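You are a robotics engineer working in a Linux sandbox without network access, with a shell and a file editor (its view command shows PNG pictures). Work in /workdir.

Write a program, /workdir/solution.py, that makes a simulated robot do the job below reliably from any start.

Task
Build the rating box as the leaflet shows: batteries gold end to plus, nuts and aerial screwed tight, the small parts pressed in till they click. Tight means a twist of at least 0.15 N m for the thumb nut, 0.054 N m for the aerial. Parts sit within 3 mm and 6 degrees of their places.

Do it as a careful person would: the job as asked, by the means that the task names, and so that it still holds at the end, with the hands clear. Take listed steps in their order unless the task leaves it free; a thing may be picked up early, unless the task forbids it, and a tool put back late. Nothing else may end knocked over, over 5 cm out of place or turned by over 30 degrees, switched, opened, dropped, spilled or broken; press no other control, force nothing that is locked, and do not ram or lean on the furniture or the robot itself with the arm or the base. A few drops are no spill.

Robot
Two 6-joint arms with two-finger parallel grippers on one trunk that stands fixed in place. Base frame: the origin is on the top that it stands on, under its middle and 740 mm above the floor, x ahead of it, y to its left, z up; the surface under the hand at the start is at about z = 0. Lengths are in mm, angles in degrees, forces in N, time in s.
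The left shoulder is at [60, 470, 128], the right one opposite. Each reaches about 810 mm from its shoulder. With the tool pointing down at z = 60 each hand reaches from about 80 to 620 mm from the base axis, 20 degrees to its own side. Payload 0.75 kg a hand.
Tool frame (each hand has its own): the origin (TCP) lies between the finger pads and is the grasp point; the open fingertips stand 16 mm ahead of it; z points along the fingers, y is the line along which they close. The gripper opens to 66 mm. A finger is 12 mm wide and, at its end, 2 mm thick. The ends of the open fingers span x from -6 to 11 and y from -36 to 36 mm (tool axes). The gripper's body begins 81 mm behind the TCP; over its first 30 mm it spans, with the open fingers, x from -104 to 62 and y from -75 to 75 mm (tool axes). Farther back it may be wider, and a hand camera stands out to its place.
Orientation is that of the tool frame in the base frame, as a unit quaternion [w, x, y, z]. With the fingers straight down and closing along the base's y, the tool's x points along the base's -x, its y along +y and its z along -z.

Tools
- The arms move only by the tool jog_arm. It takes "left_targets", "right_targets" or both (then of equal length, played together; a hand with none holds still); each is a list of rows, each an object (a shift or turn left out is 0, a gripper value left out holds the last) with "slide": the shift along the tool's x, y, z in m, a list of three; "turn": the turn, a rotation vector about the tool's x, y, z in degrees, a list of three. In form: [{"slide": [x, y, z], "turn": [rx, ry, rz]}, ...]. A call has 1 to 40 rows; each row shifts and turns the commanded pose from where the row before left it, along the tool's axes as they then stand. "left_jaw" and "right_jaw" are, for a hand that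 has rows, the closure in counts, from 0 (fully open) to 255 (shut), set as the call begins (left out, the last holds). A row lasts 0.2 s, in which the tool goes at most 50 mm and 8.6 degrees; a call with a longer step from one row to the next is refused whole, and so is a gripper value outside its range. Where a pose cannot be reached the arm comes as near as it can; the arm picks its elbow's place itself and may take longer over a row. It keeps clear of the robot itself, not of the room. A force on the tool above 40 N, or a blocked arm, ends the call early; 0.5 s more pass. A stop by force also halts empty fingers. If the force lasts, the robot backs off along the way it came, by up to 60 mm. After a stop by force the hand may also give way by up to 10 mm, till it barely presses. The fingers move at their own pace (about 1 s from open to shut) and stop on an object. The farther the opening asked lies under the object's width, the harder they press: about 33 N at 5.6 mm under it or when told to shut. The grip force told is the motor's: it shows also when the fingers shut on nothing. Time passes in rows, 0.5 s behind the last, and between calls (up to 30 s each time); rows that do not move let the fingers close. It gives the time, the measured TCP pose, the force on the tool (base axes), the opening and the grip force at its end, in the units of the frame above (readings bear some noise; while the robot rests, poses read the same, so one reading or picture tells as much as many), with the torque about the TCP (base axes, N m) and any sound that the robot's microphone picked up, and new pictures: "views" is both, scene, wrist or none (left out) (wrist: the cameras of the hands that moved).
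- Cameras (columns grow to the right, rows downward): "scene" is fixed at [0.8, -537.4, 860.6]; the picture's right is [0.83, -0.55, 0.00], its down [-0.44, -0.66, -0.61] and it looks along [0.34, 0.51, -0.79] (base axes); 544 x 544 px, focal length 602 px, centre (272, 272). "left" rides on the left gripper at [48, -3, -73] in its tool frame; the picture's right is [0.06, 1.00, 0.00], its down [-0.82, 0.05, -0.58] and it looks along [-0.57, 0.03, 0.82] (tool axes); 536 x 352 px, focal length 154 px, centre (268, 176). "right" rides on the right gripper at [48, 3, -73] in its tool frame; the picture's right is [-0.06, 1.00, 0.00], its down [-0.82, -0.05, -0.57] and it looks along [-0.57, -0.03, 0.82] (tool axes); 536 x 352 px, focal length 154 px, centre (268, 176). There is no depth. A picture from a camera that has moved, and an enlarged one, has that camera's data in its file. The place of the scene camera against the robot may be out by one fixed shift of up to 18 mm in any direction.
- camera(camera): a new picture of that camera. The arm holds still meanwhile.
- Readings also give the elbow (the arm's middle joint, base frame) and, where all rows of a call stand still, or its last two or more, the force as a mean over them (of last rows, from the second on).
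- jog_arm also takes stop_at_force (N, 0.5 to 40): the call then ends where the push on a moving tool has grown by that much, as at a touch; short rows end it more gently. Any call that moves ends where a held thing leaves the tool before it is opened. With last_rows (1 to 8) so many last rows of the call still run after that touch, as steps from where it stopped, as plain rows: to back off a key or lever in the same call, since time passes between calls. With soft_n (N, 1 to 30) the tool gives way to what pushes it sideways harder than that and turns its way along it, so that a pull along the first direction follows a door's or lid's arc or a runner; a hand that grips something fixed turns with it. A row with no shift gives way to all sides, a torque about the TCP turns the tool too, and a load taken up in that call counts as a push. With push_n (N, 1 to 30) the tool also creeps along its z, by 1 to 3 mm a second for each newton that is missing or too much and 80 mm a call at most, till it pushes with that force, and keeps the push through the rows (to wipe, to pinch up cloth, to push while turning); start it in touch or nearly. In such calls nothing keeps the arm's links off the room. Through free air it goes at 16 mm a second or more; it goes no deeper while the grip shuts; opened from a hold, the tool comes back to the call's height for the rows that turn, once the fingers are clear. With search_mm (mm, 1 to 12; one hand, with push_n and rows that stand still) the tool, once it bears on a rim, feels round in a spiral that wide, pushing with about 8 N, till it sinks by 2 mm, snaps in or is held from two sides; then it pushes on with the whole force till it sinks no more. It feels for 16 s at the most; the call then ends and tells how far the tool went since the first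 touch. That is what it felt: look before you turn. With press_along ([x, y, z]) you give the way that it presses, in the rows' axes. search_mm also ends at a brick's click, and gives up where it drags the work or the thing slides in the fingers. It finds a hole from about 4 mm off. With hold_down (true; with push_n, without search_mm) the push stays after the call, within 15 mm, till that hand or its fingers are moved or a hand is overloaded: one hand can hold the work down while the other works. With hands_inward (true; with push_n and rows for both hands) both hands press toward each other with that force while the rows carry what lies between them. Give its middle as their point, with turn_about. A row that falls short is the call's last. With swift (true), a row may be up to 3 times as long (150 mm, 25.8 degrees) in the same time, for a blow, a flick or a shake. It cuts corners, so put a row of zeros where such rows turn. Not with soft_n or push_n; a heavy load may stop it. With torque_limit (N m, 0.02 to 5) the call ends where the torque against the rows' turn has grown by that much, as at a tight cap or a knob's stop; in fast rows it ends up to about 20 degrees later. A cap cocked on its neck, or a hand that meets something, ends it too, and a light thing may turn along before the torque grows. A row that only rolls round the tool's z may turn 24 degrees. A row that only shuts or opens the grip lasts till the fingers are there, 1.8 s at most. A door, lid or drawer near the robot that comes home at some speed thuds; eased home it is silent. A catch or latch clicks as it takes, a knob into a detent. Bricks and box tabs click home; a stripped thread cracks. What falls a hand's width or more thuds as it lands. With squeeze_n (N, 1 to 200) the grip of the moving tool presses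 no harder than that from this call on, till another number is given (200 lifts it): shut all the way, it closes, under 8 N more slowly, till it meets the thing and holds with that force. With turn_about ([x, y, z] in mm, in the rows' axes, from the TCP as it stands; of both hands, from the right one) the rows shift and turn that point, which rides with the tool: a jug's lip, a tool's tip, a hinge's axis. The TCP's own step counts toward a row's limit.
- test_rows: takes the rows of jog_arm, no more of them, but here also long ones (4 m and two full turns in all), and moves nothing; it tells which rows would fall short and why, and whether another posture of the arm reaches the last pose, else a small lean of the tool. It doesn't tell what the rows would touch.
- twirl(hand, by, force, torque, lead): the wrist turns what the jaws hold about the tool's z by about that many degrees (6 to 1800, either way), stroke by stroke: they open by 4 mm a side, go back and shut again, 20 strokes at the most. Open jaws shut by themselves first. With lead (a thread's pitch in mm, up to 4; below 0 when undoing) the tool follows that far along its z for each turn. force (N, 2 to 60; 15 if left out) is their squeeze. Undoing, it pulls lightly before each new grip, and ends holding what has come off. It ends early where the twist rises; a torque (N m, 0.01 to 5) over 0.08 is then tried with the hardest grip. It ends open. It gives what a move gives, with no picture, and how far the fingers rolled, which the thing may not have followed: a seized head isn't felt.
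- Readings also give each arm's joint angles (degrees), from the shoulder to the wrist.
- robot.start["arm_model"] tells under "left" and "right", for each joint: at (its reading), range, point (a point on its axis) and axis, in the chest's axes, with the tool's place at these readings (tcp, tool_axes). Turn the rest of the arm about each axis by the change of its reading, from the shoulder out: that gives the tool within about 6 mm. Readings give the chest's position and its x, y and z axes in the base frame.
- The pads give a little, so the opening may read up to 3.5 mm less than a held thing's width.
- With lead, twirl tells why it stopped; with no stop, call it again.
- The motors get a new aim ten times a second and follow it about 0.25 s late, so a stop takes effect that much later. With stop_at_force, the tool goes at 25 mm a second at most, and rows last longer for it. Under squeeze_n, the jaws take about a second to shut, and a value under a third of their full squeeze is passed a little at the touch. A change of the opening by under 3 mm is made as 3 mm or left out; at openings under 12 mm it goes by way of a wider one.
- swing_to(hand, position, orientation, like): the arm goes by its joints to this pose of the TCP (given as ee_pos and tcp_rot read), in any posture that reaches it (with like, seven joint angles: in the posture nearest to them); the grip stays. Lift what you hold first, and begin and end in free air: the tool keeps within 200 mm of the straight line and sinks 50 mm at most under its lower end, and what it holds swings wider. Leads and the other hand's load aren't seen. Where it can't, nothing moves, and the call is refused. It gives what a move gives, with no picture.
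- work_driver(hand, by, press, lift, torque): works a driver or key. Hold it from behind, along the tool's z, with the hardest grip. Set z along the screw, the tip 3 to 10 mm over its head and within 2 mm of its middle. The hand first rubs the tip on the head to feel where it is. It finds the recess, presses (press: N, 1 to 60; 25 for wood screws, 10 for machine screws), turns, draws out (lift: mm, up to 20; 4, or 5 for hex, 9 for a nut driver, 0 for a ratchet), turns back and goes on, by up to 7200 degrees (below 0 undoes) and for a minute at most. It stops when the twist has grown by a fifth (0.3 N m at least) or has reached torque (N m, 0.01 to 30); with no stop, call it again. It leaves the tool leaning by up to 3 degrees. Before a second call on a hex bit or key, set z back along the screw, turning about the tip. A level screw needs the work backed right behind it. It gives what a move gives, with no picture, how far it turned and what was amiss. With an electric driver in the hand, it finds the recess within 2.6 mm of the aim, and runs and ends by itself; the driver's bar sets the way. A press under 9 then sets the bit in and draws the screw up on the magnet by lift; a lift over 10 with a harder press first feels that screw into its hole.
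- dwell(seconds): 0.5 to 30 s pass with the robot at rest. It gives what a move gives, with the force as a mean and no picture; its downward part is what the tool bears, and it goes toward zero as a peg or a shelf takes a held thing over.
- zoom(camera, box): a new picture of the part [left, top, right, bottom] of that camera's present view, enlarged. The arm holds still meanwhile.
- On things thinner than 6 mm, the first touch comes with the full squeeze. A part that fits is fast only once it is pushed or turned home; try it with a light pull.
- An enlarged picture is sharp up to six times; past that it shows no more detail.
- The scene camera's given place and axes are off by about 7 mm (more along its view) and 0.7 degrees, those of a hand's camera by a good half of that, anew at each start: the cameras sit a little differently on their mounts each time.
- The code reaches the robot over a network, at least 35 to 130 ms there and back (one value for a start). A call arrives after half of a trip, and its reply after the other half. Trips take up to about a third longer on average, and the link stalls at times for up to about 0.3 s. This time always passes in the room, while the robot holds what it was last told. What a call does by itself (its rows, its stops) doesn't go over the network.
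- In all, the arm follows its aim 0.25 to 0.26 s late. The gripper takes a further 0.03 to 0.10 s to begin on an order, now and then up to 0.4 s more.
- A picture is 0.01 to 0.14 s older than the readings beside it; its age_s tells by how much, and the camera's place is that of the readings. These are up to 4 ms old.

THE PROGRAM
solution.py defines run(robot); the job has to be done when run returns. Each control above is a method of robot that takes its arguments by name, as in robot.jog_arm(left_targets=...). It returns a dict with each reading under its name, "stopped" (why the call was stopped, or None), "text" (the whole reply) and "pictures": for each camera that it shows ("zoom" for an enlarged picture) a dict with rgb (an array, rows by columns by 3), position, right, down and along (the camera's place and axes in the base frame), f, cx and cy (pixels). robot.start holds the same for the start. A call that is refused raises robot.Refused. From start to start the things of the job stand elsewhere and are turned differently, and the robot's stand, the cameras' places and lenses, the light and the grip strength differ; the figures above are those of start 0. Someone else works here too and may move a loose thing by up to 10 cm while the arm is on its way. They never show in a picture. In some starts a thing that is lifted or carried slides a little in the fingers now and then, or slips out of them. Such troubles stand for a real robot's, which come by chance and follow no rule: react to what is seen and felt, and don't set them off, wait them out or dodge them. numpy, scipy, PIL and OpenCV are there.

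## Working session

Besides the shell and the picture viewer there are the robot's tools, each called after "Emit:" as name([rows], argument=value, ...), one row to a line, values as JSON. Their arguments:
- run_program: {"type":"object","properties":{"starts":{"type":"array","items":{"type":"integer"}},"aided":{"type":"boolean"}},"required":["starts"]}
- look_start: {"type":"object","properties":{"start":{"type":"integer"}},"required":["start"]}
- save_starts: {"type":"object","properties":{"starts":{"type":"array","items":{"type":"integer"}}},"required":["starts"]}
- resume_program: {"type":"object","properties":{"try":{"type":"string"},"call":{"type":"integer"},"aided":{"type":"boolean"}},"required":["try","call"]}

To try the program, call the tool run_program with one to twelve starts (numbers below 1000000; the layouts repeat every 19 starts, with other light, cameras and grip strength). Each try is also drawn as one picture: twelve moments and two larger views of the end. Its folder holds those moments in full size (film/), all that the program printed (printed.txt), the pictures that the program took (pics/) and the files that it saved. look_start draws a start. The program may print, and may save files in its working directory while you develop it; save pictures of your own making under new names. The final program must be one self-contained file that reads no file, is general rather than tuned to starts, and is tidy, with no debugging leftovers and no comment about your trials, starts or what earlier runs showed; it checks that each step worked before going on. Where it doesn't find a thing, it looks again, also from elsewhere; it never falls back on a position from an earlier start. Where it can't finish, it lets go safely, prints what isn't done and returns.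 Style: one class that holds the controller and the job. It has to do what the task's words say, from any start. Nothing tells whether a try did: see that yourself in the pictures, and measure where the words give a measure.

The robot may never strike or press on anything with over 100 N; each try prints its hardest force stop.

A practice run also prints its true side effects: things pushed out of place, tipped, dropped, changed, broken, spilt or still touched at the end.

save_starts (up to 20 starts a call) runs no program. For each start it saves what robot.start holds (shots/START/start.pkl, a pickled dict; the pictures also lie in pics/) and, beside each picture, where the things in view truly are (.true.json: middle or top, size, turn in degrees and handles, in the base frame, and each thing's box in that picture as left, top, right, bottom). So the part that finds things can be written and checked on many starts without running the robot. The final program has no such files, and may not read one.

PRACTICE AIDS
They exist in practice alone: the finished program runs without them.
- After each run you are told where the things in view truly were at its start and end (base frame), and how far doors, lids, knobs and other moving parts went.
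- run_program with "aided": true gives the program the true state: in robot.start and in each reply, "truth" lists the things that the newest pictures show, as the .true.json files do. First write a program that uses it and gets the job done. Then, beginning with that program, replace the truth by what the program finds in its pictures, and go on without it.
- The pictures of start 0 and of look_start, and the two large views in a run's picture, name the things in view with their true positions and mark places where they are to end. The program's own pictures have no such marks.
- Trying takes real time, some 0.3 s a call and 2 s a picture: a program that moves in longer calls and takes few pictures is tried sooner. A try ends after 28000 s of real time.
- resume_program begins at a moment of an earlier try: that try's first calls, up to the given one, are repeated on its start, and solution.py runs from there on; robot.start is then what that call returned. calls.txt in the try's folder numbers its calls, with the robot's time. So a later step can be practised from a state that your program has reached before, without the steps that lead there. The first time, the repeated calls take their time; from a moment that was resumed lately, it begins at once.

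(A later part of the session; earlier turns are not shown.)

```bash
cd /workdir && cat src/a_head.py src/b_shapes.py
```

```text
"""Builds the rating box with two soft arms, guided by the cameras on the hands."""
import functools
import math
from types import SimpleNamespace

import cv2
import numpy as np
from scipy.linalg import block_diag
from scipy.spatial.transform import Rotation

# Lengths are in mm, angles in degrees, forces in N. Poses are 4 x 4 matrices.

# ---------------------------------------------------------------- poses


def rotation(vector):
    """The rotation matrix of a rotation vector."""
    return cv2.Rodrigues(np.radians(np.asarray(vector, float)))[0]


def turn_of(matrix):
    """The rotation vector of a rotation matrix or pose."""
    return Rotation.from_matrix(matrix[:3, :3]).as_rotvec(degrees=True)


def pose(x=0.0, y=0.0, z=0.0, rx=0.0, ry=0.0, rz=0.0):
    """A shift together with a rotation vector."""
    out = np.eye(4)
    out[:3, :3] = rotation((rx, ry, rz))
    out[:3, 3] = x, y, z
    return out


def twist_of(matrix):
    """The six numbers that pose() makes this pose from."""
    return np.concatenate([matrix[:3, 3], turn_of(matrix)])


def inverse(matrix):
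    out = np.eye(4)
    out[:3, :3] = matrix[:3, :3].T
    out[:3, 3] = -out[:3, :3] @ matrix[:3, 3]
    return out


def carry(matrix, points):
    return np.asarray(points, float) @ matrix[:3, :3].T + matrix[:3, 3]


def shifted(matrix, x=0.0, y=0.0, z=0.0):
    """The pose moved along the base axes."""
    return pose(x, y, z) @ matrix


def heading(matrix):
    return math.degrees(math.atan2(matrix[1, 0], matrix[0, 0]))


def wrap(angle):
    return (angle + 180.0) % 360.0 - 180.0


def norm(vector):
    return float(np.linalg.norm(vector))


def cheapest(options):
    """The option with the lowest cost, which is the first item of each."""
    return min(options, key=lambda option: option[0], default=(math.inf,))


def pointing_down(x, y, z, yaw=0.0, pitch=0.0):
    """A tool pose with the fingers down; pitch leans it about the closing axis."""
    return pose(x, y, z, rz=yaw) @ pose(ry=180.0 + pitch)


# ---------------------------------------------------------------- the arms

SIDE = {"left": 1.0, "right": -1.0}
OTHER = {"left": "right", "right": "left"}
SHOULDER = {"left": np.array([60.0, 470.0, 128.0]), "right": np.array([60.0, -470.0, 128.0])}
UPPER_ARM = (59.55, 300.0)
FOREARM = 300.0
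WRIST_TO_TCP = 199.7
JOINT_LOW = np.array([-170.0, -100.0, 20.0, -170.0, -100.0, -168.0])
JOINT_HIGH = np.array([170.0, 67.0, 172.0, 170.0, 122.0, 168.0])
FRICTION = np.array([0.35, 0.68, 0.33, 0.12, 0.12, 0.38])  # lag of a moving joint behind its aim
SAG = np.array([0.0, 0.13, 0.08, 1.0, 1.5, 0.0])  # degrees for each N m of weight
GIVE = np.array([0.75, 0.17, 0.28, 0.75, 0.6, 1.0])  # degrees for each N m that a push adds
FULL_OPENING = 66.0
FINGERTIP = 16.0


def arm_frames(hand, q):
    """The tool's pose at these joint angles, and a point and the direction of each axis."""
    side = SIDE[hand]
    shoulder = SHOULDER[hand]
    waist = rotation((0, 0, -side * q[0]))
    elbow = shoulder + waist @ rotation((0, q[1], 0)) @ (UPPER_ARM[0], 0, UPPER_ARM[1])
    forearm = waist @ rotation((0, q[1] + q[2] - 90, 0))
    wrist = elbow + FOREARM * forearm[:, 0]
    rolled = forearm @ rotation((-side * q[3], 0, 0))
    palm = rolled @ rotation((0, q[4], 0)) @ rotation((-side * q[5], 0, 0))
    tool = np.eye(4)
    tool[:3, :3] = palm[:, ::-1] * (-1, 1, 1)
    tool[:3, 3] = wrist + WRIST_TO_TCP * palm[:, 0]
    points = np.array([shoulder, shoulder, elbow, wrist, wrist, wrist])
    axes = np.array([(0, 0, -side), waist[:, 1], waist[:, 1], -side * forearm[:, 0],
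                     rolled[:, 1], -side * palm[:, 0]])
    return tool, points, axes


def tool_at(hand, q):
    return arm_frames(hand, q)[0]


def joints_at(hand, tool, near=None):
    """The elbow-up joint angles for a tool pose, or None if it is too far."""
    side = SIDE[hand]
    x, y, z = tool[:3, 3] - WRIST_TO_TCP * tool[:3, 2] - SHOULDER[hand]
    upper = math.hypot(*UPPER_ARM)
    span = math.sqrt(x * x + y * y + z * z)
    if not 20.0 < span < upper + FOREARM:
        return None
    lift = math.atan2(z, math.hypot(x, y))
    at_shoulder = math.acos((upper ** 2 + span ** 2 - FOREARM ** 2) / (2 * upper * span))
    at_wrist = math.acos((FOREARM ** 2 + span ** 2 - upper ** 2) / (2 * FOREARM * span))
    q1 = -side * math.degrees(math.atan2(y, x))
    q2 = math.degrees(math.atan2(UPPER_ARM[1], UPPER_ARM[0]) - lift - at_shoulder)
    q3 = math.degrees(at_wrist - lift) + 90 - q2
    forearm = rotation((0, 0, -side * q1)) @ rotation((0, q2 + q3 - 90, 0))
    palm = forearm.T @ (tool[:3, 2::-1] * (1, 1, -1))
    q4 = -side * math.degrees(math.atan2(palm[1, 0], -palm[2, 0]))
    q5 = math.degrees(math.acos(np.clip(palm[0, 0], -1, 1)))
    q6 = -side * math.degrees(math.atan2(palm[0, 1], palm[0, 2]))
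    q = np.array([q1, q2, q3, q4, q5, q6])
    if near is not None:
        flipped = np.array([q1, q2, q3, wrap(q4 + 180), -q5, wrap(q6 + 180)])
        q = min((q, flipped), key=lambda option: norm(wrap(option - near)))
        q = near + wrap(q - near)
    return q


def weight_torques(hand, q):
    """What the arm's own weight puts on each joint, in N m."""
    tool, points, axes = arm_frames(hand, q)
    masses = ((0.8, 0.3 * points[1] + 0.7 * points[2], 2), (0.75, 0.45 * points[2] + 0.55 * points[3], 3),
              (0.9, carry(tool, (-15, 0, -105)), 6))
    torques = np.zeros(6)
    for mass, centre, joints in masses:
        arms = (centre - points[:joints]) / 1000
        torques[:joints] += 9.81 * mass * (arms[:, 0] * axes[:joints, 1] - arms[:, 1] * axes[:joints, 0])
    return torques


def joint_effects(hand, q):
    """How the tool shifts and turns, in base axes, for a degree at each joint."""
    tool, points, axes = arm_frames(hand, q)
    return np.vstack([np.radians(np.cross(axes, tool[:3, 3] - points)).T, axes.T])


def read_joints(hand, reply):
    """The joint angles that agree best with the rounded readings of joints and tool."""
    q = np.delete(np.array(reply[hand + "_joint angles"], float), 2)
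    w, x, y, z = reply[hand + "_tcp_rot"]
    tool = tool_at(hand, q)
    turn = turn_of(Rotation.from_quat([x, y, z, w]).as_matrix() @ tool[:3, :3].T)
    miss = np.concatenate([reply[hand + "_ee_pos"] - tool[:3, 3], turn])
    weights = np.array([0.5, 0.5, 0.5, 0.9, 0.9, 0.9])
    effects = joint_effects(hand, q) * weights[:, None]
    return q + np.linalg.solve(effects.T @ effects + np.eye(6), effects.T @ (miss * weights))


def levered(effects, offset):
    """Shifts and turns of a frame, as they show at a point this far from its origin."""
    return np.vstack([effects[:3] + np.radians(np.cross(effects[3:].T, offset)).T, effects[3:]])


def rows_between(hand, start, end, pace):
    """The rows of jog_arm that lead straight from one set of joint angles to another."""
    count = 1
    while True:
        tools = [tool_at(hand, q) for q in np.linspace(start, end, count + 1)]
        steps = np.array([twist_of(inverse(one) @ two) for one, two in zip(tools, tools[1:])])
        excess = max(np.linalg.norm(steps[:, :3], axis=1).max() / pace, np.linalg.norm(steps[:, 3:], axis=1).max() / 8.3)
        if excess <= 1:
            return [{"slide": (step[:3] / 1000).tolist(), "turn": step[3:].tolist()} for step in steps]
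        count = math.ceil(count * excess)


def jaw_counts(opening):
    return int(np.clip(255 * (1 - opening / FULL_OPENING), 0, 255))


def camera_pose(shot):
    out = pose(*shot["position"])
    out[:3, :3] = Rotation.from_matrix(np.array([shot["right"], shot["down"], shot["along"]], float).T).as_matrix()
    return out


# ---------------------------------------------------------------- shapes


def block(colour, x, y, z, edges="tv"):
    """A box. Its edges to look for: t top rim, b bottom rim, v uprights, h rim of a hole."""
    low, high = np.array([x, y, z], float).T
    return SimpleNamespace(round=False, low=low, high=high, colour=colour, edges=edges)


def drum(colour, radius, z, edges="tbv", at=(0.0, 0.0)):
    """A cylinder along z."""
    solid = block(colour, (at[0] - radius, at[0] + radius), (at[1] - radius, at[1] + radius), z, edges)
    solid.round, solid.radius, solid.centre = True, radius, np.array(at, float)
    return solid


def about(middle, half):
    return middle - half, middle + half


def on(height):
    """The z range of a mark or a hole drawn on a face."""
    return height - 0.5, height + 0.02


def corners(low, high):
    return np.array([(x, y, z) for x in (low[0], high[0]) for y in (low[1], high[1]) for z in (low[2], high[2])])


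def rim_points(solid, top):
    """Points whose hull is the solid, cut off at this height."""
    if not solid.round:
        return corners(solid.low, (*solid.high[:2], top))
    angles = np.linspace(0, 2 * math.pi, 12, endpoint=False)
    rim = solid.centre + solid.radius * np.column_stack([np.cos(angles), np.sin(angles)])
    return np.array([(*point, z) for point in rim for z in (solid.low[2], top)])


def bounds(shape):
    return np.min([solid.low for solid in shape], 0), np.max([solid.high for solid in shape], 0)


def middle_of(shape, placed):
    return carry(placed, np.mean(bounds(shape), 0))


def first_hit(shape, origins, rays):
    """How many ray lengths away each ray enters the shape (inf if never), and which solid."""
    rays = np.where(np.abs(rays) < 1e-9, 1e-9, rays)
    origins = np.broadcast_to(origins, rays.shape)
    depths = np.empty((len(shape), len(rays)))
    for index, solid in enumerate(shape):
        one, two = (solid.low - origins) / rays, (solid.high - origins) / rays
        enter, leave = np.minimum(one, two).max(1), np.maximum(one, two).min(1)
        if solid.round:
            offset = origins[:, :2] - solid.centre
            square = (rays[:, :2] ** 2).sum(1)
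            middle = -(offset * rays[:, :2]).sum(1) / square
            half = np.sqrt(np.maximum(middle ** 2 - ((offset ** 2).sum(1) - solid.radius ** 2) / square, 0))
            enter, leave = np.maximum(enter, middle - half), np.minimum(leave, middle + half)
        depths[index] = np.where((leave > enter) & (leave > 0), enter, np.inf)
    return depths.min(0), depths.argmin(0)


def hidden(shape, points, eye):
    """Which points the shape hides from the eye, all in the shape's frame."""
    rays = points - eye
    return first_hit(shape, eye, rays)[0] < 1 - 0.7 / np.linalg.norm(rays, axis=1)


def distance_to(shape, points):
    """The distance of each point from the shape, below zero inside it."""
    nearest = np.full(len(points), np.inf)
    for solid in shape:
        gaps = np.maximum(solid.low - points, points - solid.high)
        if solid.round:
            gaps = np.column_stack([np.hypot(*(points[:, :2] - solid.centre).T) - solid.radius, gaps[:, 2]])
        nearest = np.minimum(nearest, np.linalg.norm(np.maximum(gaps, 0), axis=1) + np.minimum(gaps.max(1), 0))
    return nearest


def along_line(start, end, step):
    """Points along a line, each followed by the line's direction."""
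    start, end = np.asarray(start, float), np.asarray(end, float)
    length = norm(end - start)
    count = int(np.clip(length / step, 1, 110))
    shares = (np.arange(count)[:, None] + 0.5) / count
    return np.hstack([start + shares * (end - start), np.tile((end - start) / length, (count, 1))])


def outline(shape, eye, step):
    """Points, directions and the edge's number along the edges that the eye can see, in the shape's frame."""
    edges = []
    for solid in shape:
        rims = [z for flag, z in (("t", solid.high[2]), ("h", solid.high[2]), ("b", solid.low[2])) if flag in solid.edges]
        if solid.round:
            way = eye[:2] - solid.centre
            facing = math.atan2(way[1], way[0])
            arc = 1.7 if "h" in solid.edges else math.pi
            count = int(np.clip(2 * arc * solid.radius / step, 6, 48))
            angles = facing + arc * (2 * (np.arange(count) + 0.5) / count - 1)
            cos, sin, zero = np.cos(angles), np.sin(angles), np.zeros(count)
            lines = [np.column_stack([solid.centre[0] + solid.radius * cos, solid.centre[1] + solid.radius * sin,
                                      zero + z, -sin, cos, zero]) for z in rims]
            graze = math.acos(min(1.0, solid.radius / norm(way)))
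            feet = [solid.centre + solid.radius * np.array([math.cos(angle), math.sin(angle)])
                    for angle in (facing - graze, facing + graze)]
        else:
            feet = corners(solid.low, solid.high)[[0, 2, 6, 4], :2]
            lines = [along_line((*feet[i - 1], z), (*feet[i], z), step) for z in rims for i in range(4)]
        if "v" in solid.edges:
            lines += [along_line((*foot, solid.low[2]), (*foot, solid.high[2]), step) for foot in feet]
        edges += [np.column_stack([line, np.full(len(line), len(edges) + number)]) for number, line in enumerate(lines)]
    edges = np.vstack(edges)
    return edges[~hidden(shape, edges[:, :3], eye)]


def finger_edges(opening):
    """The edges of both fingers that show against the table, in the tool's frame."""
    lines = []
    for side in (-1, 1):
        for start, end, step in (((9.3, 2.8, 13.7), (15.2, 16.2, -16.2), 2.0), ((7.4, -0.1, 16.0), (0.5, -0.1, 16.0), 1.0),
                                 ((-2.1, 0.2, 13.0), (-17.7, 4.6, -29.7), 2.5)):
            ends = (np.array([start, end]) + (0, opening / 2, 0)) * (1, side, 1)
            lines.append(along_line(*ends, step))
    return np.pad(np.vstack(lines), ((0, 0), (0, 1)))


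def finger_core(lines, opening):
    """For each point on a finger's edge, a point well inside that finger."""
    return np.column_stack([np.full(len(lines), 2.0), np.sign(lines[:, 1]) * (opening / 2 + 6), np.full(len(lines), -8.0)])


def finger_slices(opening, side, heights):
    """The corners of a finger's cross sections at these z of the tool."""
    points = []
    for z in heights:
        back = FINGERTIP - z
        points += [(x, side * (opening / 2 + y), z) for x in (-1.0 - 0.365 * back, 8.9 + 0.2 * back)
                   for y in (0.1 * back, 1.8 + 0.447 * back)]
    return np.array(points)


def finger_root(opening, side):
    return corners((-30.0, opening / 2 + 6, -62.0), (28.0, opening / 2 + 60, -44.0)) * (1, side, 1)


def finger_blocks(opening, held):
    """Blocks round the fingers, in the frame of the thing that they hold in this pose."""
    pieces = [carry(inverse(held), finger_slices(opening, side, span)) for side in (-1, 1) for span in ((17, 10), (10, 0), (0, -20))]
    return [block("any", *zip(piece.min(0), piece.max(0))) for piece in pieces]


def gripper_points(opening):
    """Points on the fingers, the gripper's body and the camera, in the tool's frame."""
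    parts = []
    for side in (-1, 1):
        slices = finger_slices(opening, side, (16, 13, 10, 6, 2, -3, -9, -16, -24, -33, -44))
        parts += [slices, (slices[0::4] + slices[2::4]) / 2, (slices[1::4] + slices[3::4]) / 2,
                  np.clip(finger_root(opening, side), -75, 75)]
    body = np.mgrid[-104:62.1:16.6, -75:75.1:18.75, -111:-80:30].reshape(3, -1).T
    wrist = np.mgrid[-45:46:45, -45:46:45, -240:-139:50].reshape(3, -1).T
    return np.vstack(parts + [body, wrist, [(55, 0, -68)]])


# ---------------------------------------------------------------- the things of the job

DECK = 9.3  # top of the chassis plate
ROOF = 43.7  # top of the hood, from its own foot
STUDS = (-152.0, 152.0)
CELLS = (-108.1, -44.1)
BUTTON_COLOURS = ("red", "orange", "yellow", "green", "blue")
BUTTON_HOLES = tuple(-74.0 + 35.0 * index for index in range(5))
ROW = 4.0  # y of the hood's row of holes
LEAFLET_LEAN = 60.0
KNOB_SHAFT, LENS_HOLE, AERIAL_STUD = -113.3, 98.0, 122.0
RADIO_SOCKET, BUZZER_SOCKET = -24.3, 28.0

SHAPES = {
    "chassis": [block("dark", (-172, 172), (-36, 36), (0, DECK))]
    + [block("dark", about(x, 11.8), (-24.5, 24.5), (DECK, 12.2), "") for x in STUDS]
    + [drum("metal", 3.0, (12, 64.2), "v", (x, 0)) for x in STUDS]
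    + [drum("pale", 4.1, (DECK, 20), "tv", (x, y)) for x in (16, 104) for y in (-14, 14)]
    + [drum("pale", 2.0, (20, 26), "v", at) for at in ((16, -14), (104, 14))]
    + [block("metal", about(x + end, 1.35), (-6.05, 6.05), (DECK, 24.4), "t") for x in CELLS for end in (-27.4, 27.4)]
    + [block("red", about(x + 21.1, 4.4), about(-16.2, 4.4), on(DECK), "t") for x in CELLS],
    "hood": [block("pale", (-167.2, 167.2), (-28.1, 28.1), (0, ROOF))]
    + [drum("dark", 10.1, on(ROOF), "h", (x, ROW)) for x in BUTTON_HOLES]
    + [drum("dark", 3.3, on(ROOF), "h", (x, 0)) for x in STUDS]
    + [drum("dark", 4.6, on(ROOF), "h", (LENS_HOLE, ROW)),
       drum("brass", 2.5, (ROOF, 53), "v", (AERIAL_STUD, ROW)),
       drum("metal", 2.85, (ROOF, 55), "tv", (KNOB_SHAFT, ROW)),
       block("dark", (-91.3, 83.3), (-24, -13.4), on(ROOF), "t")],
    "leaflet": [block("pale", (0, 297), (-210, 210), (-3, 0))],
    "board": [block("green", (-52, 52), (-21, 21), (0, 2), "t"),
              drum("any", 2.6, on(2), "h", (-44, -14)), drum("any", 2.6, on(2), "h", (44, 14)),
              block("dark", about(RADIO_SOCKET, 11.4), (-5.55, 5.55), (2, 7.6), "tb"),
              block("any", about(RADIO_SOCKET, 9.3), (-3.3, 3.3), on(7.6), ""),
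              block("dark", about(2, 6), (-6, 6), (2, 3.5), "t"),
              drum("dark", 6.2, (2, 8), "tbv", (BUZZER_SOCKET, 0))],
    "battery": [drum("blue", 7, (-24.9, 9.7)), drum("brass", 7, (9.7, 24.1), "tv")],
    "radio": [block("dark", (-9, 9), (-3, 3), (0, 6), ""), block("blue", (-13, 13), (-11, 11), (6, 8), "tb"),
              block("metal", (-12.15, 12.15), (-10.1, 10.1), (8, 16), "tv")],
    "buzzer": [drum("dark", 3.4, (0, 5.4), "v"), drum("dark", 8.8, (5.4, 15)), drum("pale", 1.7, on(15), "t")],
    "nut": [drum("brass", 7.1, (0, 7.3), "v"), drum("brass", 10.8, (7.3, 18)), drum("any", 2.8, on(18), "t")],
    "knob": [drum("dark", 10.3, (0, 17.1)), drum("pale", 8.05, (17.1, 18.4), "t")],
    "lens": [drum("pale", 8.05, (5.2, 15.8)), drum("pale", 5.5, (15.8, 20), ""),
             drum("dark", 4.5, (1.4, 5.2), "bv"), drum("dark", 3.3, (0, 1.4), "b")],
    "aerial": [drum("dark", 7.5, (0, 27.4)), drum("dark", 4.1, (27.4, 72), "tv"), drum("dark", 3.0, (72, 75), "t")],
    "mast": [drum("dark", 60, (0, 50)), drum("dark", 42, (50, 900))],
    "arm base": [drum("dark", 108, (0, 22)), drum("dark", 72, (22, 170))],
}
SHAPES.update({colour: [drum(colour, 9.5, (0, 11), "v"), drum(colour, 13.2, (11, 19.3)), drum(colour, 10.5, (19.3, 23.6), "t")]
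               for colour in BUTTON_COLOURS})

OWN_COLOUR = {"chassis": "dark", "hood": "pale", "board": "green", "battery": "blue", "radio": "pale",
              "buzzer": "dark", "nut": "brass", "knob": "dark", "lens": "pale", "aerial": "dark",
              **{colour: colour for colour in BUTTON_COLOURS}}
LARGE = ("chassis", "hood", "board")
ROUND = ("battery", "buzzer", "nut", "knob", "lens", "aerial") + BUTTON_COLOURS
KINDS = ("chassis", "hood", "board", "battery", "battery", "radio", "buzzer", "nut", "nut") + BUTTON_COLOURS + ("knob", "lens", "aerial")
LAID_OUT = {"board": pose(z=18), "battery": pose(z=15, ry=90), "lens": pose(z=20, rx=180),
            "aerial": pose(z=4)}

# How each thing is held: the height on it of the point between the pads, and that point in the tool's frame.
HOLDS = {"hood": (31, (2, 0, 2)), "board": (1, (3, 0, 11)), "battery": (0, (3, 0, 12.5)), "radio": (11, (3, 0, 11.5)),
         "buzzer": (10, (3, 0, 11)), "nut": (12.6, (1, 0, 8)), "knob": (10, (3, 0, 10)), "lens": (12.5, (3, 0, 15)),
         "aerial": (24, (1.3, 0, 12)), **{colour: (16, (3, 0, 14)) for colour in BUTTON_COLOURS}}
# How far above its seat each part first meets its base, and how far above it a loose part comes to rest once it is in.
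ENTRIES = {"battery": (10.5, 5.5), "board": (6, 0), "radio": (6, 3.5), "buzzer": (5.5, 1), "hood": (15, 0), "nut": (11.2, 7),
           "knob": (11.5, 1), "lens": (5.2, 1), "aerial": (9.3, 3), **{colour: (11, 2) for colour in BUTTON_COLOURS}}
CLICKING = ("battery", "radio", "buzzer", "knob", "lens") + BUTTON_COLOURS
PASSABLE = ("radio", "buzzer", "nut", "knob", "lens") + BUTTON_COLOURS  # from hand to hand
# For each screwed part: the twist that counts as tight (N m), the thread's pitch, and the degrees a row at which it is run down.
THREADS = {"nut": (0.15, 1.25, 22.0), "aerial": (0.054, 1.0, 6.0)}
PITCHES = (0, -10, 10, -20, 20, -32, 35, -55)


def variants(kind, placed):
    """The poses that are as good as this one."""
    return [placed @ pose(rz=spin) for spin in range(0, 360, 15 if kind in ROUND else 180 if kind == "radio" else 360)]


def stands(kind, placed):
    """Whether it is a round thing with its axis upright."""
    return kind in ROUND and abs(placed[2, 2]) > 0.95


def grips_of(kind, placed):
    """Ways to hold a thing that lies in this pose: a name for the grip, its drawback, the thing's pose spun to suit it, the tool's pose."""
    height, pad = HOLDS[kind]
    point = carry(placed, (0, 0, height))
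    standing = stands(kind, placed)
    if kind == "board" and point[2] < 4:  # too thin to be taken by its edges off the table
        point, pad = carry(placed, (RADIO_SOCKET, 0, 5.2)), (3, 0, 14)
    elif kind in ROUND and kind != "battery" and not standing:
        pad = (3, 0, 12)
    if kind in ROUND:
        across = np.cross(placed[:3, 2], (0, 0, 1))
    else:
        across = placed[:3, int(kind != "radio" or abs(placed[2, 1]) < abs(placed[2, 0]) + 0.2)]
    along = math.degrees(math.atan2(across[1], across[0])) + 90
    for turn in range(0, 360, 15 if standing else 180 if kind in ("hood", "board", "aerial") else 90):
        crosswise = turn % 180 == 90 and not standing
        yaw = turn if standing else along + turn
        closing = placed[:3, :3].T @ rotation((0, 0, yaw - 90 * crosswise))[:, 1]
        spun = placed @ pose(rz=math.degrees(math.atan2(-closing[0], closing[1]))) if kind in ROUND else placed
        at = middle_of(SHAPES[kind], placed) if crosswise else point
        back = np.maximum(pad, (0, 0, FINGERTIP + 2.5 - at[2]))
        for pitch in PITCHES:
            yield (pitch, standing or yaw), 12.0 * crosswise, spun, pointing_down(*at, yaw, pitch) @ pose(*-back)


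def upright_grip(kind):
    """The tool's pose in the frame of a standing thing that it holds from straight above."""
    height, pad = HOLDS[kind]
    return pointing_down(0, 0, height) @ pose(*np.negative(pad))


def span_of(kind, grip):
    """Where along the closing axis the two fingers meet a thing with this grip, the tool's pose in the thing's frame."""
    face = np.mgrid[-1:9.1:1, 0:1, -16:16.1:2].reshape(3, -1).T
    depths = [first_hit(SHAPES[kind], carry(grip, face + (0, 99 * side, 0)), np.tile(-side * grip[:3, 1], (len(face), 1)))[0].min()
              for side in (-1, 1)]
    return (99 - np.minimum(depths, 99)) * (-1, 1)


def width_of(kind, grip):
    return np.ptp(span_of(kind, grip))


def resting(kind, turn):
    """The pose of a thing that is turned so and touches the table."""
    points = np.vstack([rim_points(solid, solid.high[2]) for solid in SHAPES[kind]])
    return shifted(turn, *-middle_of(SHAPES[kind], turn)[:2], -carry(turn, points)[:, 2].min())


def laid_out(kind):
    return [LAID_OUT.get(kind, pose())]


def any_rest(kind):
    """All the ways in which a thing may lie: as it was laid out, or on a side of its hull that is under its middle."""
    if kind in ("chassis", "hood"):
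        return [pose()]
    shape = SHAPES[kind]
    volumes = [np.prod(solid.high - solid.low) for solid in shape]
    middle = np.average([(solid.low + solid.high) / 2 for solid in shape], 0, volumes)
    leans = np.radians(np.arange(181))
    rests = laid_out(kind)
    for axis in (0, 1) if kind == "radio" else (0,):
        points = np.vstack([corners(solid.low, solid.high) for solid in shape]) - middle
        heights = (np.outer(np.sin(leans), points[:, axis]) - np.outer(np.cos(leans), points[:, 2])).max(1)
        padded = np.pad(heights, 1, "reflect")
        for lean in np.flatnonzero((heights < padded[:-2]) & (heights <= padded[2:])):
            rest = resting(kind, pose(rx=lean) if axis else pose(ry=lean))
            if all(abs(rest[2, 2] - other[2, 2]) + abs(rest[2, 0] - other[2, 0]) + abs(rest[2, 3] - other[2, 3]) / 30 > 0.15 for other in rests):
                rests.append(rest)
    return rests


def safe_rests(kind, lay):
    """The ways in which a thing may be put down: as it is fitted, on its head, or as it last lay."""
    turns = [pose(ry=90)] if kind == "battery" else [] if kind == "lens" else [pose(rz=heading(lay))]
    if kind in PASSABLE:
        turns.append(pose(rx=180))
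    if all(abs(lay[2, :3] @ turn[2, :3]) < 0.9 for turn in turns) and kind != "battery":
        turns.append(lay)
    return [pose(rz=yaw) @ resting(kind, turn) for turn in turns for yaw in range(0, 360, 360 if stands(kind, turn) else 30)]


def on_table(kind, shift, turn):
    """How far the pose of a thing on the table may be out, given that for its place and heading."""
    raised = kind in LAID_OUT and kind != "lens"
    lean = 0.7 if kind in ("battery", "aerial") else 0.05
    return shift, shift, 1.0 if raised else 0.2, lean, lean, turn


# The leaflet's steps: what goes where on which base.
STEPS = ([("battery", "chassis", pose(x, 0, 20.8, ry=90)) for x in CELLS]
         + [("board", "chassis", pose(60, 0, 20)), ("radio", "board", pose(RADIO_SOCKET, 0, 2)),
            ("buzzer", "board", pose(BUZZER_SOCKET, 0, 2.6)), ("hood", "chassis", pose(z=DECK))]
         + [("nut", "hood", pose(x, 0, ROOF)) for x in STUDS]
         + [(colour, "hood", pose(x, ROW, ROOF - 11)) for colour, x in zip(BUTTON_COLOURS, BUTTON_HOLES)]
         + [("knob", "hood", pose(KNOB_SHAFT, ROW, ROOF + 0.6)), ("lens", "hood", pose(LENS_HOLE, ROW, ROOF - 5.2)),
            ("aerial", "hood", pose(AERIAL_STUD, ROW, ROOF))])
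```

```bash
cd /workdir && cat src/c_vision.py
```

```text
# ---------------------------------------------------------------- pictures

COLOURS = ("any", "dark", "pale", "metal", "red", "orange", "yellow", "brass", "green", "blue", "wood")
TABLE_X, TABLE_Y = (-70.0, 760.0), (-570.0, 570.0)  # where things are looked for


def ramp(values, none, full):
    return np.clip((values - none) / (full - none), 0, 1)


def colour_maps(rgb, free, shaded):
    """How well each pixel fits each colour, judged against the wood of the table; shaded says that the hand is close above."""
    hue, saturation, value = cv2.split(cv2.cvtColor(rgb / 255, cv2.COLOR_RGB2HSV))
    woody = free & (np.abs(hue - 33) < 13) & (saturation > 0.4) & (value > 0.18)
    wood_hue, wood_value = 33.0, 0.55
    if woody.mean() > 0.03:
        wood_hue, wood_value = np.median(hue[woody]), np.median(value[woody])
    tint, light = wrap(hue - wood_hue), value / wood_value

    def band(low, high, soft):
        return ramp(tint, low - soft, low) * ramp(tint, high + soft, high)

    lit = ramp(light, 0.12, 0.25)
    grey = ramp(saturation, 0.45, 0.3)
    vivid = ramp(saturation, 0.62, 0.75) * lit
    maps = {
        "any": np.full_like(hue, 0.8),
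        "dark": np.maximum(ramp(light, 0.5, 0.33), grey * ramp(light, 0.85, 0.6)),
        "pale": grey * ramp(light, 0.45, 0.7),
        "metal": np.maximum(grey * ramp(light, 0.3, 0.5), 0.4),
        "red": band(-45, -22, 6) * ramp(saturation, 0.4, 0.6) * lit,
        "orange": band(-16, -7 + 3 * shaded, 4) * vivid * ramp(light * (1 + shaded), 0.5, 0.8),
        "yellow": band(8, 22, 4) * vivid * ramp(light * (1 + shaded), 0.7, 1.1),
        "brass": band(7, 22, 4) * vivid,
        "green": band(70, 140, 20) * ramp(saturation, 0.25, 0.45) * lit,
        "blue": ramp(np.abs(wrap(hue - 228)), 45, 25) * ramp(saturation, 0.3, 0.5),
        "wood": band(-5, 9, 4) * ramp(saturation, 0.22, 0.35) * ramp(light, 0.3, 0.45),
    }
    return np.array([maps[name] for name in COLOURS], np.float32)


def project(picture, points):
    """Columns and rows of points in the base frame; far outside for those behind the camera."""
    local = carry(inverse(picture.camera), points)
    depth = np.where(local[..., 2:] > 5, local[..., 2:], 1e-3)
    return local[..., :2] / depth * picture.focus + picture.centre


def rays_through(picture, pixels):
    """Directions in the base frame, one mm of depth long."""
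    return np.column_stack([(pixels - picture.centre) / picture.focus, np.ones(len(pixels))]) @ picture.camera[:3, :3].T


def pixel_at(image, pixels):
    """Row and column of the nearest pixels, and whether they lie in the picture."""
    height, width = image.shape[-2:]
    columns, rows = np.moveaxis(np.rint(np.clip(pixels, -9, 9999)).astype(int), -1, 0)
    inside = (columns > 1) & (columns < width - 2) & (rows > 1) & (rows < height - 2)
    return rows * inside, columns * inside, inside


def in_view(picture, points):
    rows, columns, inside = pixel_at(picture.free, project(picture, points))
    return inside & picture.free[rows, columns]


def blot(mask, picture, points, margin):
    """Clears the mask where the hull of these points shows."""
    hull = cv2.convexHull(np.clip(project(picture, points), -3e4, 3e4).astype(np.int32))
    layer = cv2.fillConvexPoly(np.zeros(mask.shape, np.uint8), hull, 1)
    mask &= cv2.polylines(layer, [hull], True, 1, max(1, int(2 * margin))) == 0


def displaced(placed, change):
    """A pose shifted, and turned about its own origin, along the axes of its parent."""
    out = placed.copy()
    out[:3, 3] += change[:3]
    out[:3, :3] = rotation(change[3:]) @ placed[:3, :3]
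    return out


def pattern_of(shape, hit, solid, points):
    """Sample points with the colours to expect there, from a grid of rays cast at a shape.

    A fringe of rays that missed is kept too, with the colour index -1.
    """
    fringe = cv2.dilate(hit.astype(np.uint8), np.ones((5, 5))).astype(bool) & ~hit
    colours = np.where(hit, np.array([COLOURS.index(part.colour) for part in shape])[solid], -1)
    keep = (hit | fringe) & (colours != 0)
    points, colours = points[keep], colours[keep]
    chosen = np.concatenate([np.flatnonzero(colours == colour)[::1 + (colours == colour).sum() // 110]
                             for colour in np.unique(colours)])
    counts = np.bincount(colours + 1)[colours[chosen] + 1]
    weights = counts ** 0.35 / np.bincount(colours[chosen] + 1)[colours[chosen] + 1]
    return SimpleNamespace(points=points[chosen], colours=colours[chosen], weights=weights / weights.sum())


def pattern_from_above(shape, rest):
    """The pattern of a shape that lies in this pose, as seen from straight above."""
    box = carry(rest, corners(*bounds(shape)))
    step = max(np.sqrt(np.ptp(box[:, 0]) * np.ptp(box[:, 1])) / 60, 1.6)
    low, high = box.min(0) - 3 * step, box.max(0) + 3 * step
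    xs, ys = np.mgrid[low[0]:high[0]:step, low[1]:high[1]:step]
    origins = np.column_stack([xs.ravel(), ys.ravel(), np.full(xs.size, 500.0)])
    depth, solid = first_hit(shape, carry(inverse(rest), origins), np.tile(-rest[2, :3], (xs.size, 1)))
    hit = np.isfinite(depth).reshape(xs.shape)
    heights = np.where(hit, 500 - depth.reshape(xs.shape), 0).astype(np.float32)
    heights = np.where(hit, heights, cv2.dilate(heights, np.ones((5, 5))))
    return pattern_of(shape, hit, solid.reshape(xs.shape), np.dstack([xs, ys, heights]))


def pattern_in(picture, shape, placed):
    """The pattern of a shape as this picture would show it, or None if it is out of view."""
    box = project(picture, carry(placed, corners(*bounds(shape))))
    size = np.array(picture.free.shape[::-1])
    low, high = np.maximum(box.min(0), -0.1 * size), np.minimum(box.max(0), 1.1 * size)
    if (high - low < 3).any():
        return None
    step = max(math.sqrt(np.prod(high - low)) / (24 if len(shape) < 4 else 70), 1.0)
    columns, rows = np.mgrid[low[0] - 3 * step:high[0] + 3 * step:step, low[1] - 3 * step:high[1] + 3 * step:step]
    rays = rays_through(picture, np.column_stack([columns.ravel(), rows.ravel()]))
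    eye = picture.camera[:3, 3]
    depth, solid = first_hit(shape, carry(inverse(placed), eye), rays @ placed[:3, :3])
    hit = np.isfinite(depth).reshape(rows.shape)
    if hit.sum() < 12:
        return None
    depth = np.where(hit, depth.reshape(rows.shape), 0).astype(np.float32)
    depth = np.where(hit, depth, cv2.dilate(depth, np.ones((5, 5))))
    return pattern_of(shape, hit, solid.reshape(rows.shape), eye + rays.reshape(*rows.shape, 3) * depth[..., None])


def likeness(picture, pattern, points, surround):
    """How well the picture shows the pattern at each of these sets of points, from 0 to 1."""
    rows, columns, inside = pixel_at(picture.free, project(picture, points))
    fits = np.where(pattern.colours < 0, surround[rows, columns], picture.colours[pattern.colours, rows, columns])
    return np.where(inside & picture.free[rows, columns], fits, 0.5) @ pattern.weights


def root_of(spread):
    values, vectors = np.linalg.eigh(spread)
    return vectors * np.sqrt(np.maximum(values, 0))


def likeness_after(picture, pattern, origin, changes, surround):
    turns = Rotation.from_rotvec(changes[:, 3:], degrees=True).as_matrix()
    return likeness(picture, pattern, (pattern.points - origin) @ turns.transpose(0, 2, 1) + origin + changes[:, None, :3], surround)


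def best_change(picture, pattern, origin, spread, surround, chance):
    """The likeliest displacement of a pattern within a covariance, by narrowing down random draws."""
    scale = root_of(spread)
    middle, width = np.zeros(6), 1.2 * np.eye(6)
    for count in (500, 250, 200, 150, 100):
        draws = np.clip(np.vstack([middle, middle + chance.standard_normal((count, 6)) @ width.T]), -3.2, 3.2)
        scores = likeness_after(picture, pattern, origin, draws @ scale.T, surround)
        best = np.argsort(0.002 * (draws ** 2).sum(1) - scores)[:16]
        middle = draws[best[0]]
        width = np.linalg.cholesky(0.9 * np.cov(draws[best].T) + 0.06 * width @ width.T)
    return scale @ middle, scores[best[0]]


def edge_offsets(picture, points, directions, reach):
    """For points on edges: the image normals, and how far along them and how clear the edge is."""
    pixels = project(picture, points)
    tangents = project(picture, points + 0.01 * directions) - pixels
    tangents /= np.linalg.norm(tangents, axis=1, keepdims=True) + 1e-12
    normals = tangents[:, ::-1] * (1, -1)
    steps = np.arange(-math.ceil(reach) - 1, math.ceil(reach) + 1.1, 0.5)
    profile = 0
    for aside in (-1.3, 0.0, 1.3):
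        at = (pixels[:, None] + steps[:, None] * normals[:, None] + aside * tangents[:, None]).astype(np.float32)
        profile = profile + cv2.remap(picture.rgb, at[..., 0], at[..., 1], cv2.INTER_LINEAR, None, cv2.BORDER_REPLICATE) / 3
    slope = np.linalg.norm(profile[:, 2:] - profile[:, :-2], axis=2)
    strength = (slope / np.sqrt(profile[:, 1:-1].mean(2) + 12))[:, 1:-1]
    peaks = (slope[:, 1:-1] >= slope[:, :-2]) & (slope[:, 1:-1] > slope[:, 2:])
    merit = peaks * np.sqrt(ramp(strength, 0.25, 2.5)) * np.exp(-0.5 * (steps[2:-2] / (0.8 * reach)) ** 2)
    each, best = np.arange(len(points)), merit.argmax(1)
    before, top, after = (slope[each, best + shift] for shift in range(3))
    offsets = steps[best + 2] + np.clip(0.25 * (before - after) / np.minimum(before - 2 * top + after, -1e-6), -0.3, 0.3)
    return normals, offsets, ramp(strength[each, best], 0.3, 0.9) * peaks[each, best]


def fit_edges(picture, edges, origin, spread, change, reaches):
    """Refines a displacement about an origin, searching ever nearer round the edges (as outline gives them).

    The result holds the displacement, what the edges tell about it in information form,
    and the share that fits, in which short edges count for more than their length.
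    """
    for reach in reaches:
        moved = displaced(pose(*origin), change)
        points = carry(moved, edges[:, :3] - origin)
        normals, offsets, clearness = edge_offsets(picture, points, edges[:, 3:6] @ moved[:3, :3].T, reach)
        clearness *= in_view(picture, points)
        local = carry(inverse(picture.camera), points)
        pull = np.column_stack([normals, -(normals * local[:, :2]).sum(1) / local[:, 2]])
        pull = (pull * picture.focus / local[:, 2:]) @ picture.camera[:3, :3].T
        effects = np.hstack([pull, np.radians(np.cross(points - moved[:3, 3], pull))])
        wanted = offsets + effects @ change
        noise = max(0.6, reach / 3.5)
        for _ in range(3):
            weights = clearness / (noise ** 2 + (wanted - effects @ change) ** 2)
            certainty, evidence = effects.T @ (weights[:, None] * effects), effects.T @ (weights * wanted)
            change = spread @ np.linalg.solve(np.eye(6) + certainty @ spread, evidence)
    numbers = edges[:, 6].astype(int)
    fits = np.minimum(2 * clearness, 1) * ramp(np.abs(wanted - effects @ change), 1.8, 0.6)
    share = np.average(fits, weights=(np.bincount(numbers)[numbers] + 10) ** -0.5)
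    return SimpleNamespace(change=change, certainty=certainty, evidence=evidence, share=share, extent=np.ptp(points, axis=0).max())


def placed_edges(placed, edges):
    return np.column_stack([carry(placed, edges[:, :3]), edges[:, 3:6] @ placed[:3, :3].T, edges[:, 6]])


def table_guesses(picture, kind, rest, allowed, surround):
    """The poses on the table at which the picture is most like this thing, lying as in rest."""
    pattern = pattern_from_above(SHAPES[kind], rest)
    own = pattern.points[pattern.colours >= 0]
    width, length = np.sort(np.ptp(own[:, :2], axis=0))
    step = np.clip(width / 5, 3.0, 16.0)
    spins = kind in ROUND and abs(rest[2, 2]) > 0.99
    yaw_step = 360.0 if spins else math.degrees(2 * step / length)
    middle = own.mean(0)
    cells = np.mgrid[TABLE_X[0]:TABLE_X[1]:step, TABLE_Y[0]:TABLE_Y[1]:step, 0:1].reshape(3, -1).T
    rows, columns, inside = pixel_at(allowed, project(picture, cells + (0, 0, middle[2])))
    reach = max(7, int(picture.focus * (16 / picture.camera[2, 3] - 0.025)))
    coloured = cv2.dilate(picture.colours[COLOURS.index(OWN_COLOUR[kind])] * allowed, np.ones((reach, reach)))
    cells = cells[inside & allowed[rows, columns] & (coloured[rows, columns] > 0.5)]
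    if not len(cells):
        return []
    yaws = np.arange(0, 360, yaw_step)
    turned = [(pattern.points - middle * (1, 1, 0)) @ rotation((0, 0, yaw)).T for yaw in yaws]
    scores = np.array([likeness(picture, pattern, cells[:, None] + points, surround) for points in turned])
    guesses = []
    while len(guesses) < 4 and scores.max() > 0.55:
        yaw, cell = np.unravel_index(scores.argmax(), scores.shape)
        guesses.append(pose(*cells[cell], rz=yaws[yaw]) @ pose(*-middle[:2]) @ rest)
        near = np.linalg.norm(cells - cells[cell], axis=1) < max(0.8 * width, 0.3 * length)
        scores[np.ix_(np.abs(wrap(yaws - yaws[yaw])) < 50, near)] = 0
    return [(guess, (0.6 * step, 0.6 * step, 0, 0, 0, 0 if spins else 0.6 * yaw_step)) for guess in guesses]


# ---------------------------------------------------------------- the room as a map of heights

GRID_ORIGIN, GRID_STEP, GRID_SIZE = np.array([-200.0, -760.0]), 2.0, (560, 760)
GAPS = (0, 2, 4, 8, 14, 24)  # the sideways clearances that are told apart


def cells_of(points):
    """The indices of the map's cells under these points."""
    cells = np.rint((points[..., :2] - GRID_ORIGIN) / GRID_STEP).astype(int)
    return tuple(np.moveaxis(np.clip(cells, 0, np.array(GRID_SIZE) - 1), -1, 0))


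def grid_points():
    xs, ys = np.indices(GRID_SIZE) * GRID_STEP + GRID_ORIGIN[:, None, None]
    return np.dstack([xs, ys, np.zeros(GRID_SIZE)])


def widened(layer, radius):
    return cv2.dilate(layer, cv2.getStructuringElement(cv2.MORPH_ELLIPSE, (2 * round(radius / GRID_STEP) + 1,) * 2))


def height_map(bodies):
    """The height of the topmost of these (shape, pose) over each cell."""
    heights = np.zeros(GRID_SIZE, np.float32)
    points = grid_points() + (0, 0, 1000)
    for shape, placed in bodies:
        window = tuple(slice(index.min(), index.max() + 1) for index in cells_of(carry(placed, corners(*bounds(shape)))))
        origins = carry(inverse(placed), points[window].reshape(-1, 3))
        depth = first_hit(shape, origins, np.tile(-placed[2, :3], (len(origins), 1)))[0]
        heights[window] = np.maximum(heights[window], 1000 - depth.reshape(heights[window].shape))
    return heights


def clearance(room, clouds, margins):
    """The widest of GAPS that each cloud of points keeps from the room; -1 where it runs into it."""
    cells = cells_of(clouds)
    levels = sum(((clouds[..., 2] - margins) > layer[cells]).all(-1).astype(int) for layer in room)
    return np.array((-1,) + GAPS)[levels]


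def leaflet_foot(covered):
    """The pose of the leaflet's lower edge, from a map with 1 for paper and -1 for bare table; None if there is none."""
    probes = np.mgrid[-28:100:8, -244:245:12].reshape(2, -1).T
    inside = (probes[:, 0] > 0) & (np.abs(probes[:, 1]) < 210)
    weights = np.where(inside, 1 / inside.sum(), -1 / (~inside).sum())
    places = np.mgrid[250:680:6, -400:401:10].reshape(2, -1).T
    yaws = np.arange(-24, 25, 3)
    scores = np.array([covered[cells_of(places[:, None] + probes @ rotation((0, 0, yaw))[:2, :2].T)] @ weights for yaw in yaws])
    yaw, place = np.unravel_index(scores.argmax(), scores.shape)
    return pose(*places[place], rz=yaws[yaw]) if scores.max() > 0.9 else None
```

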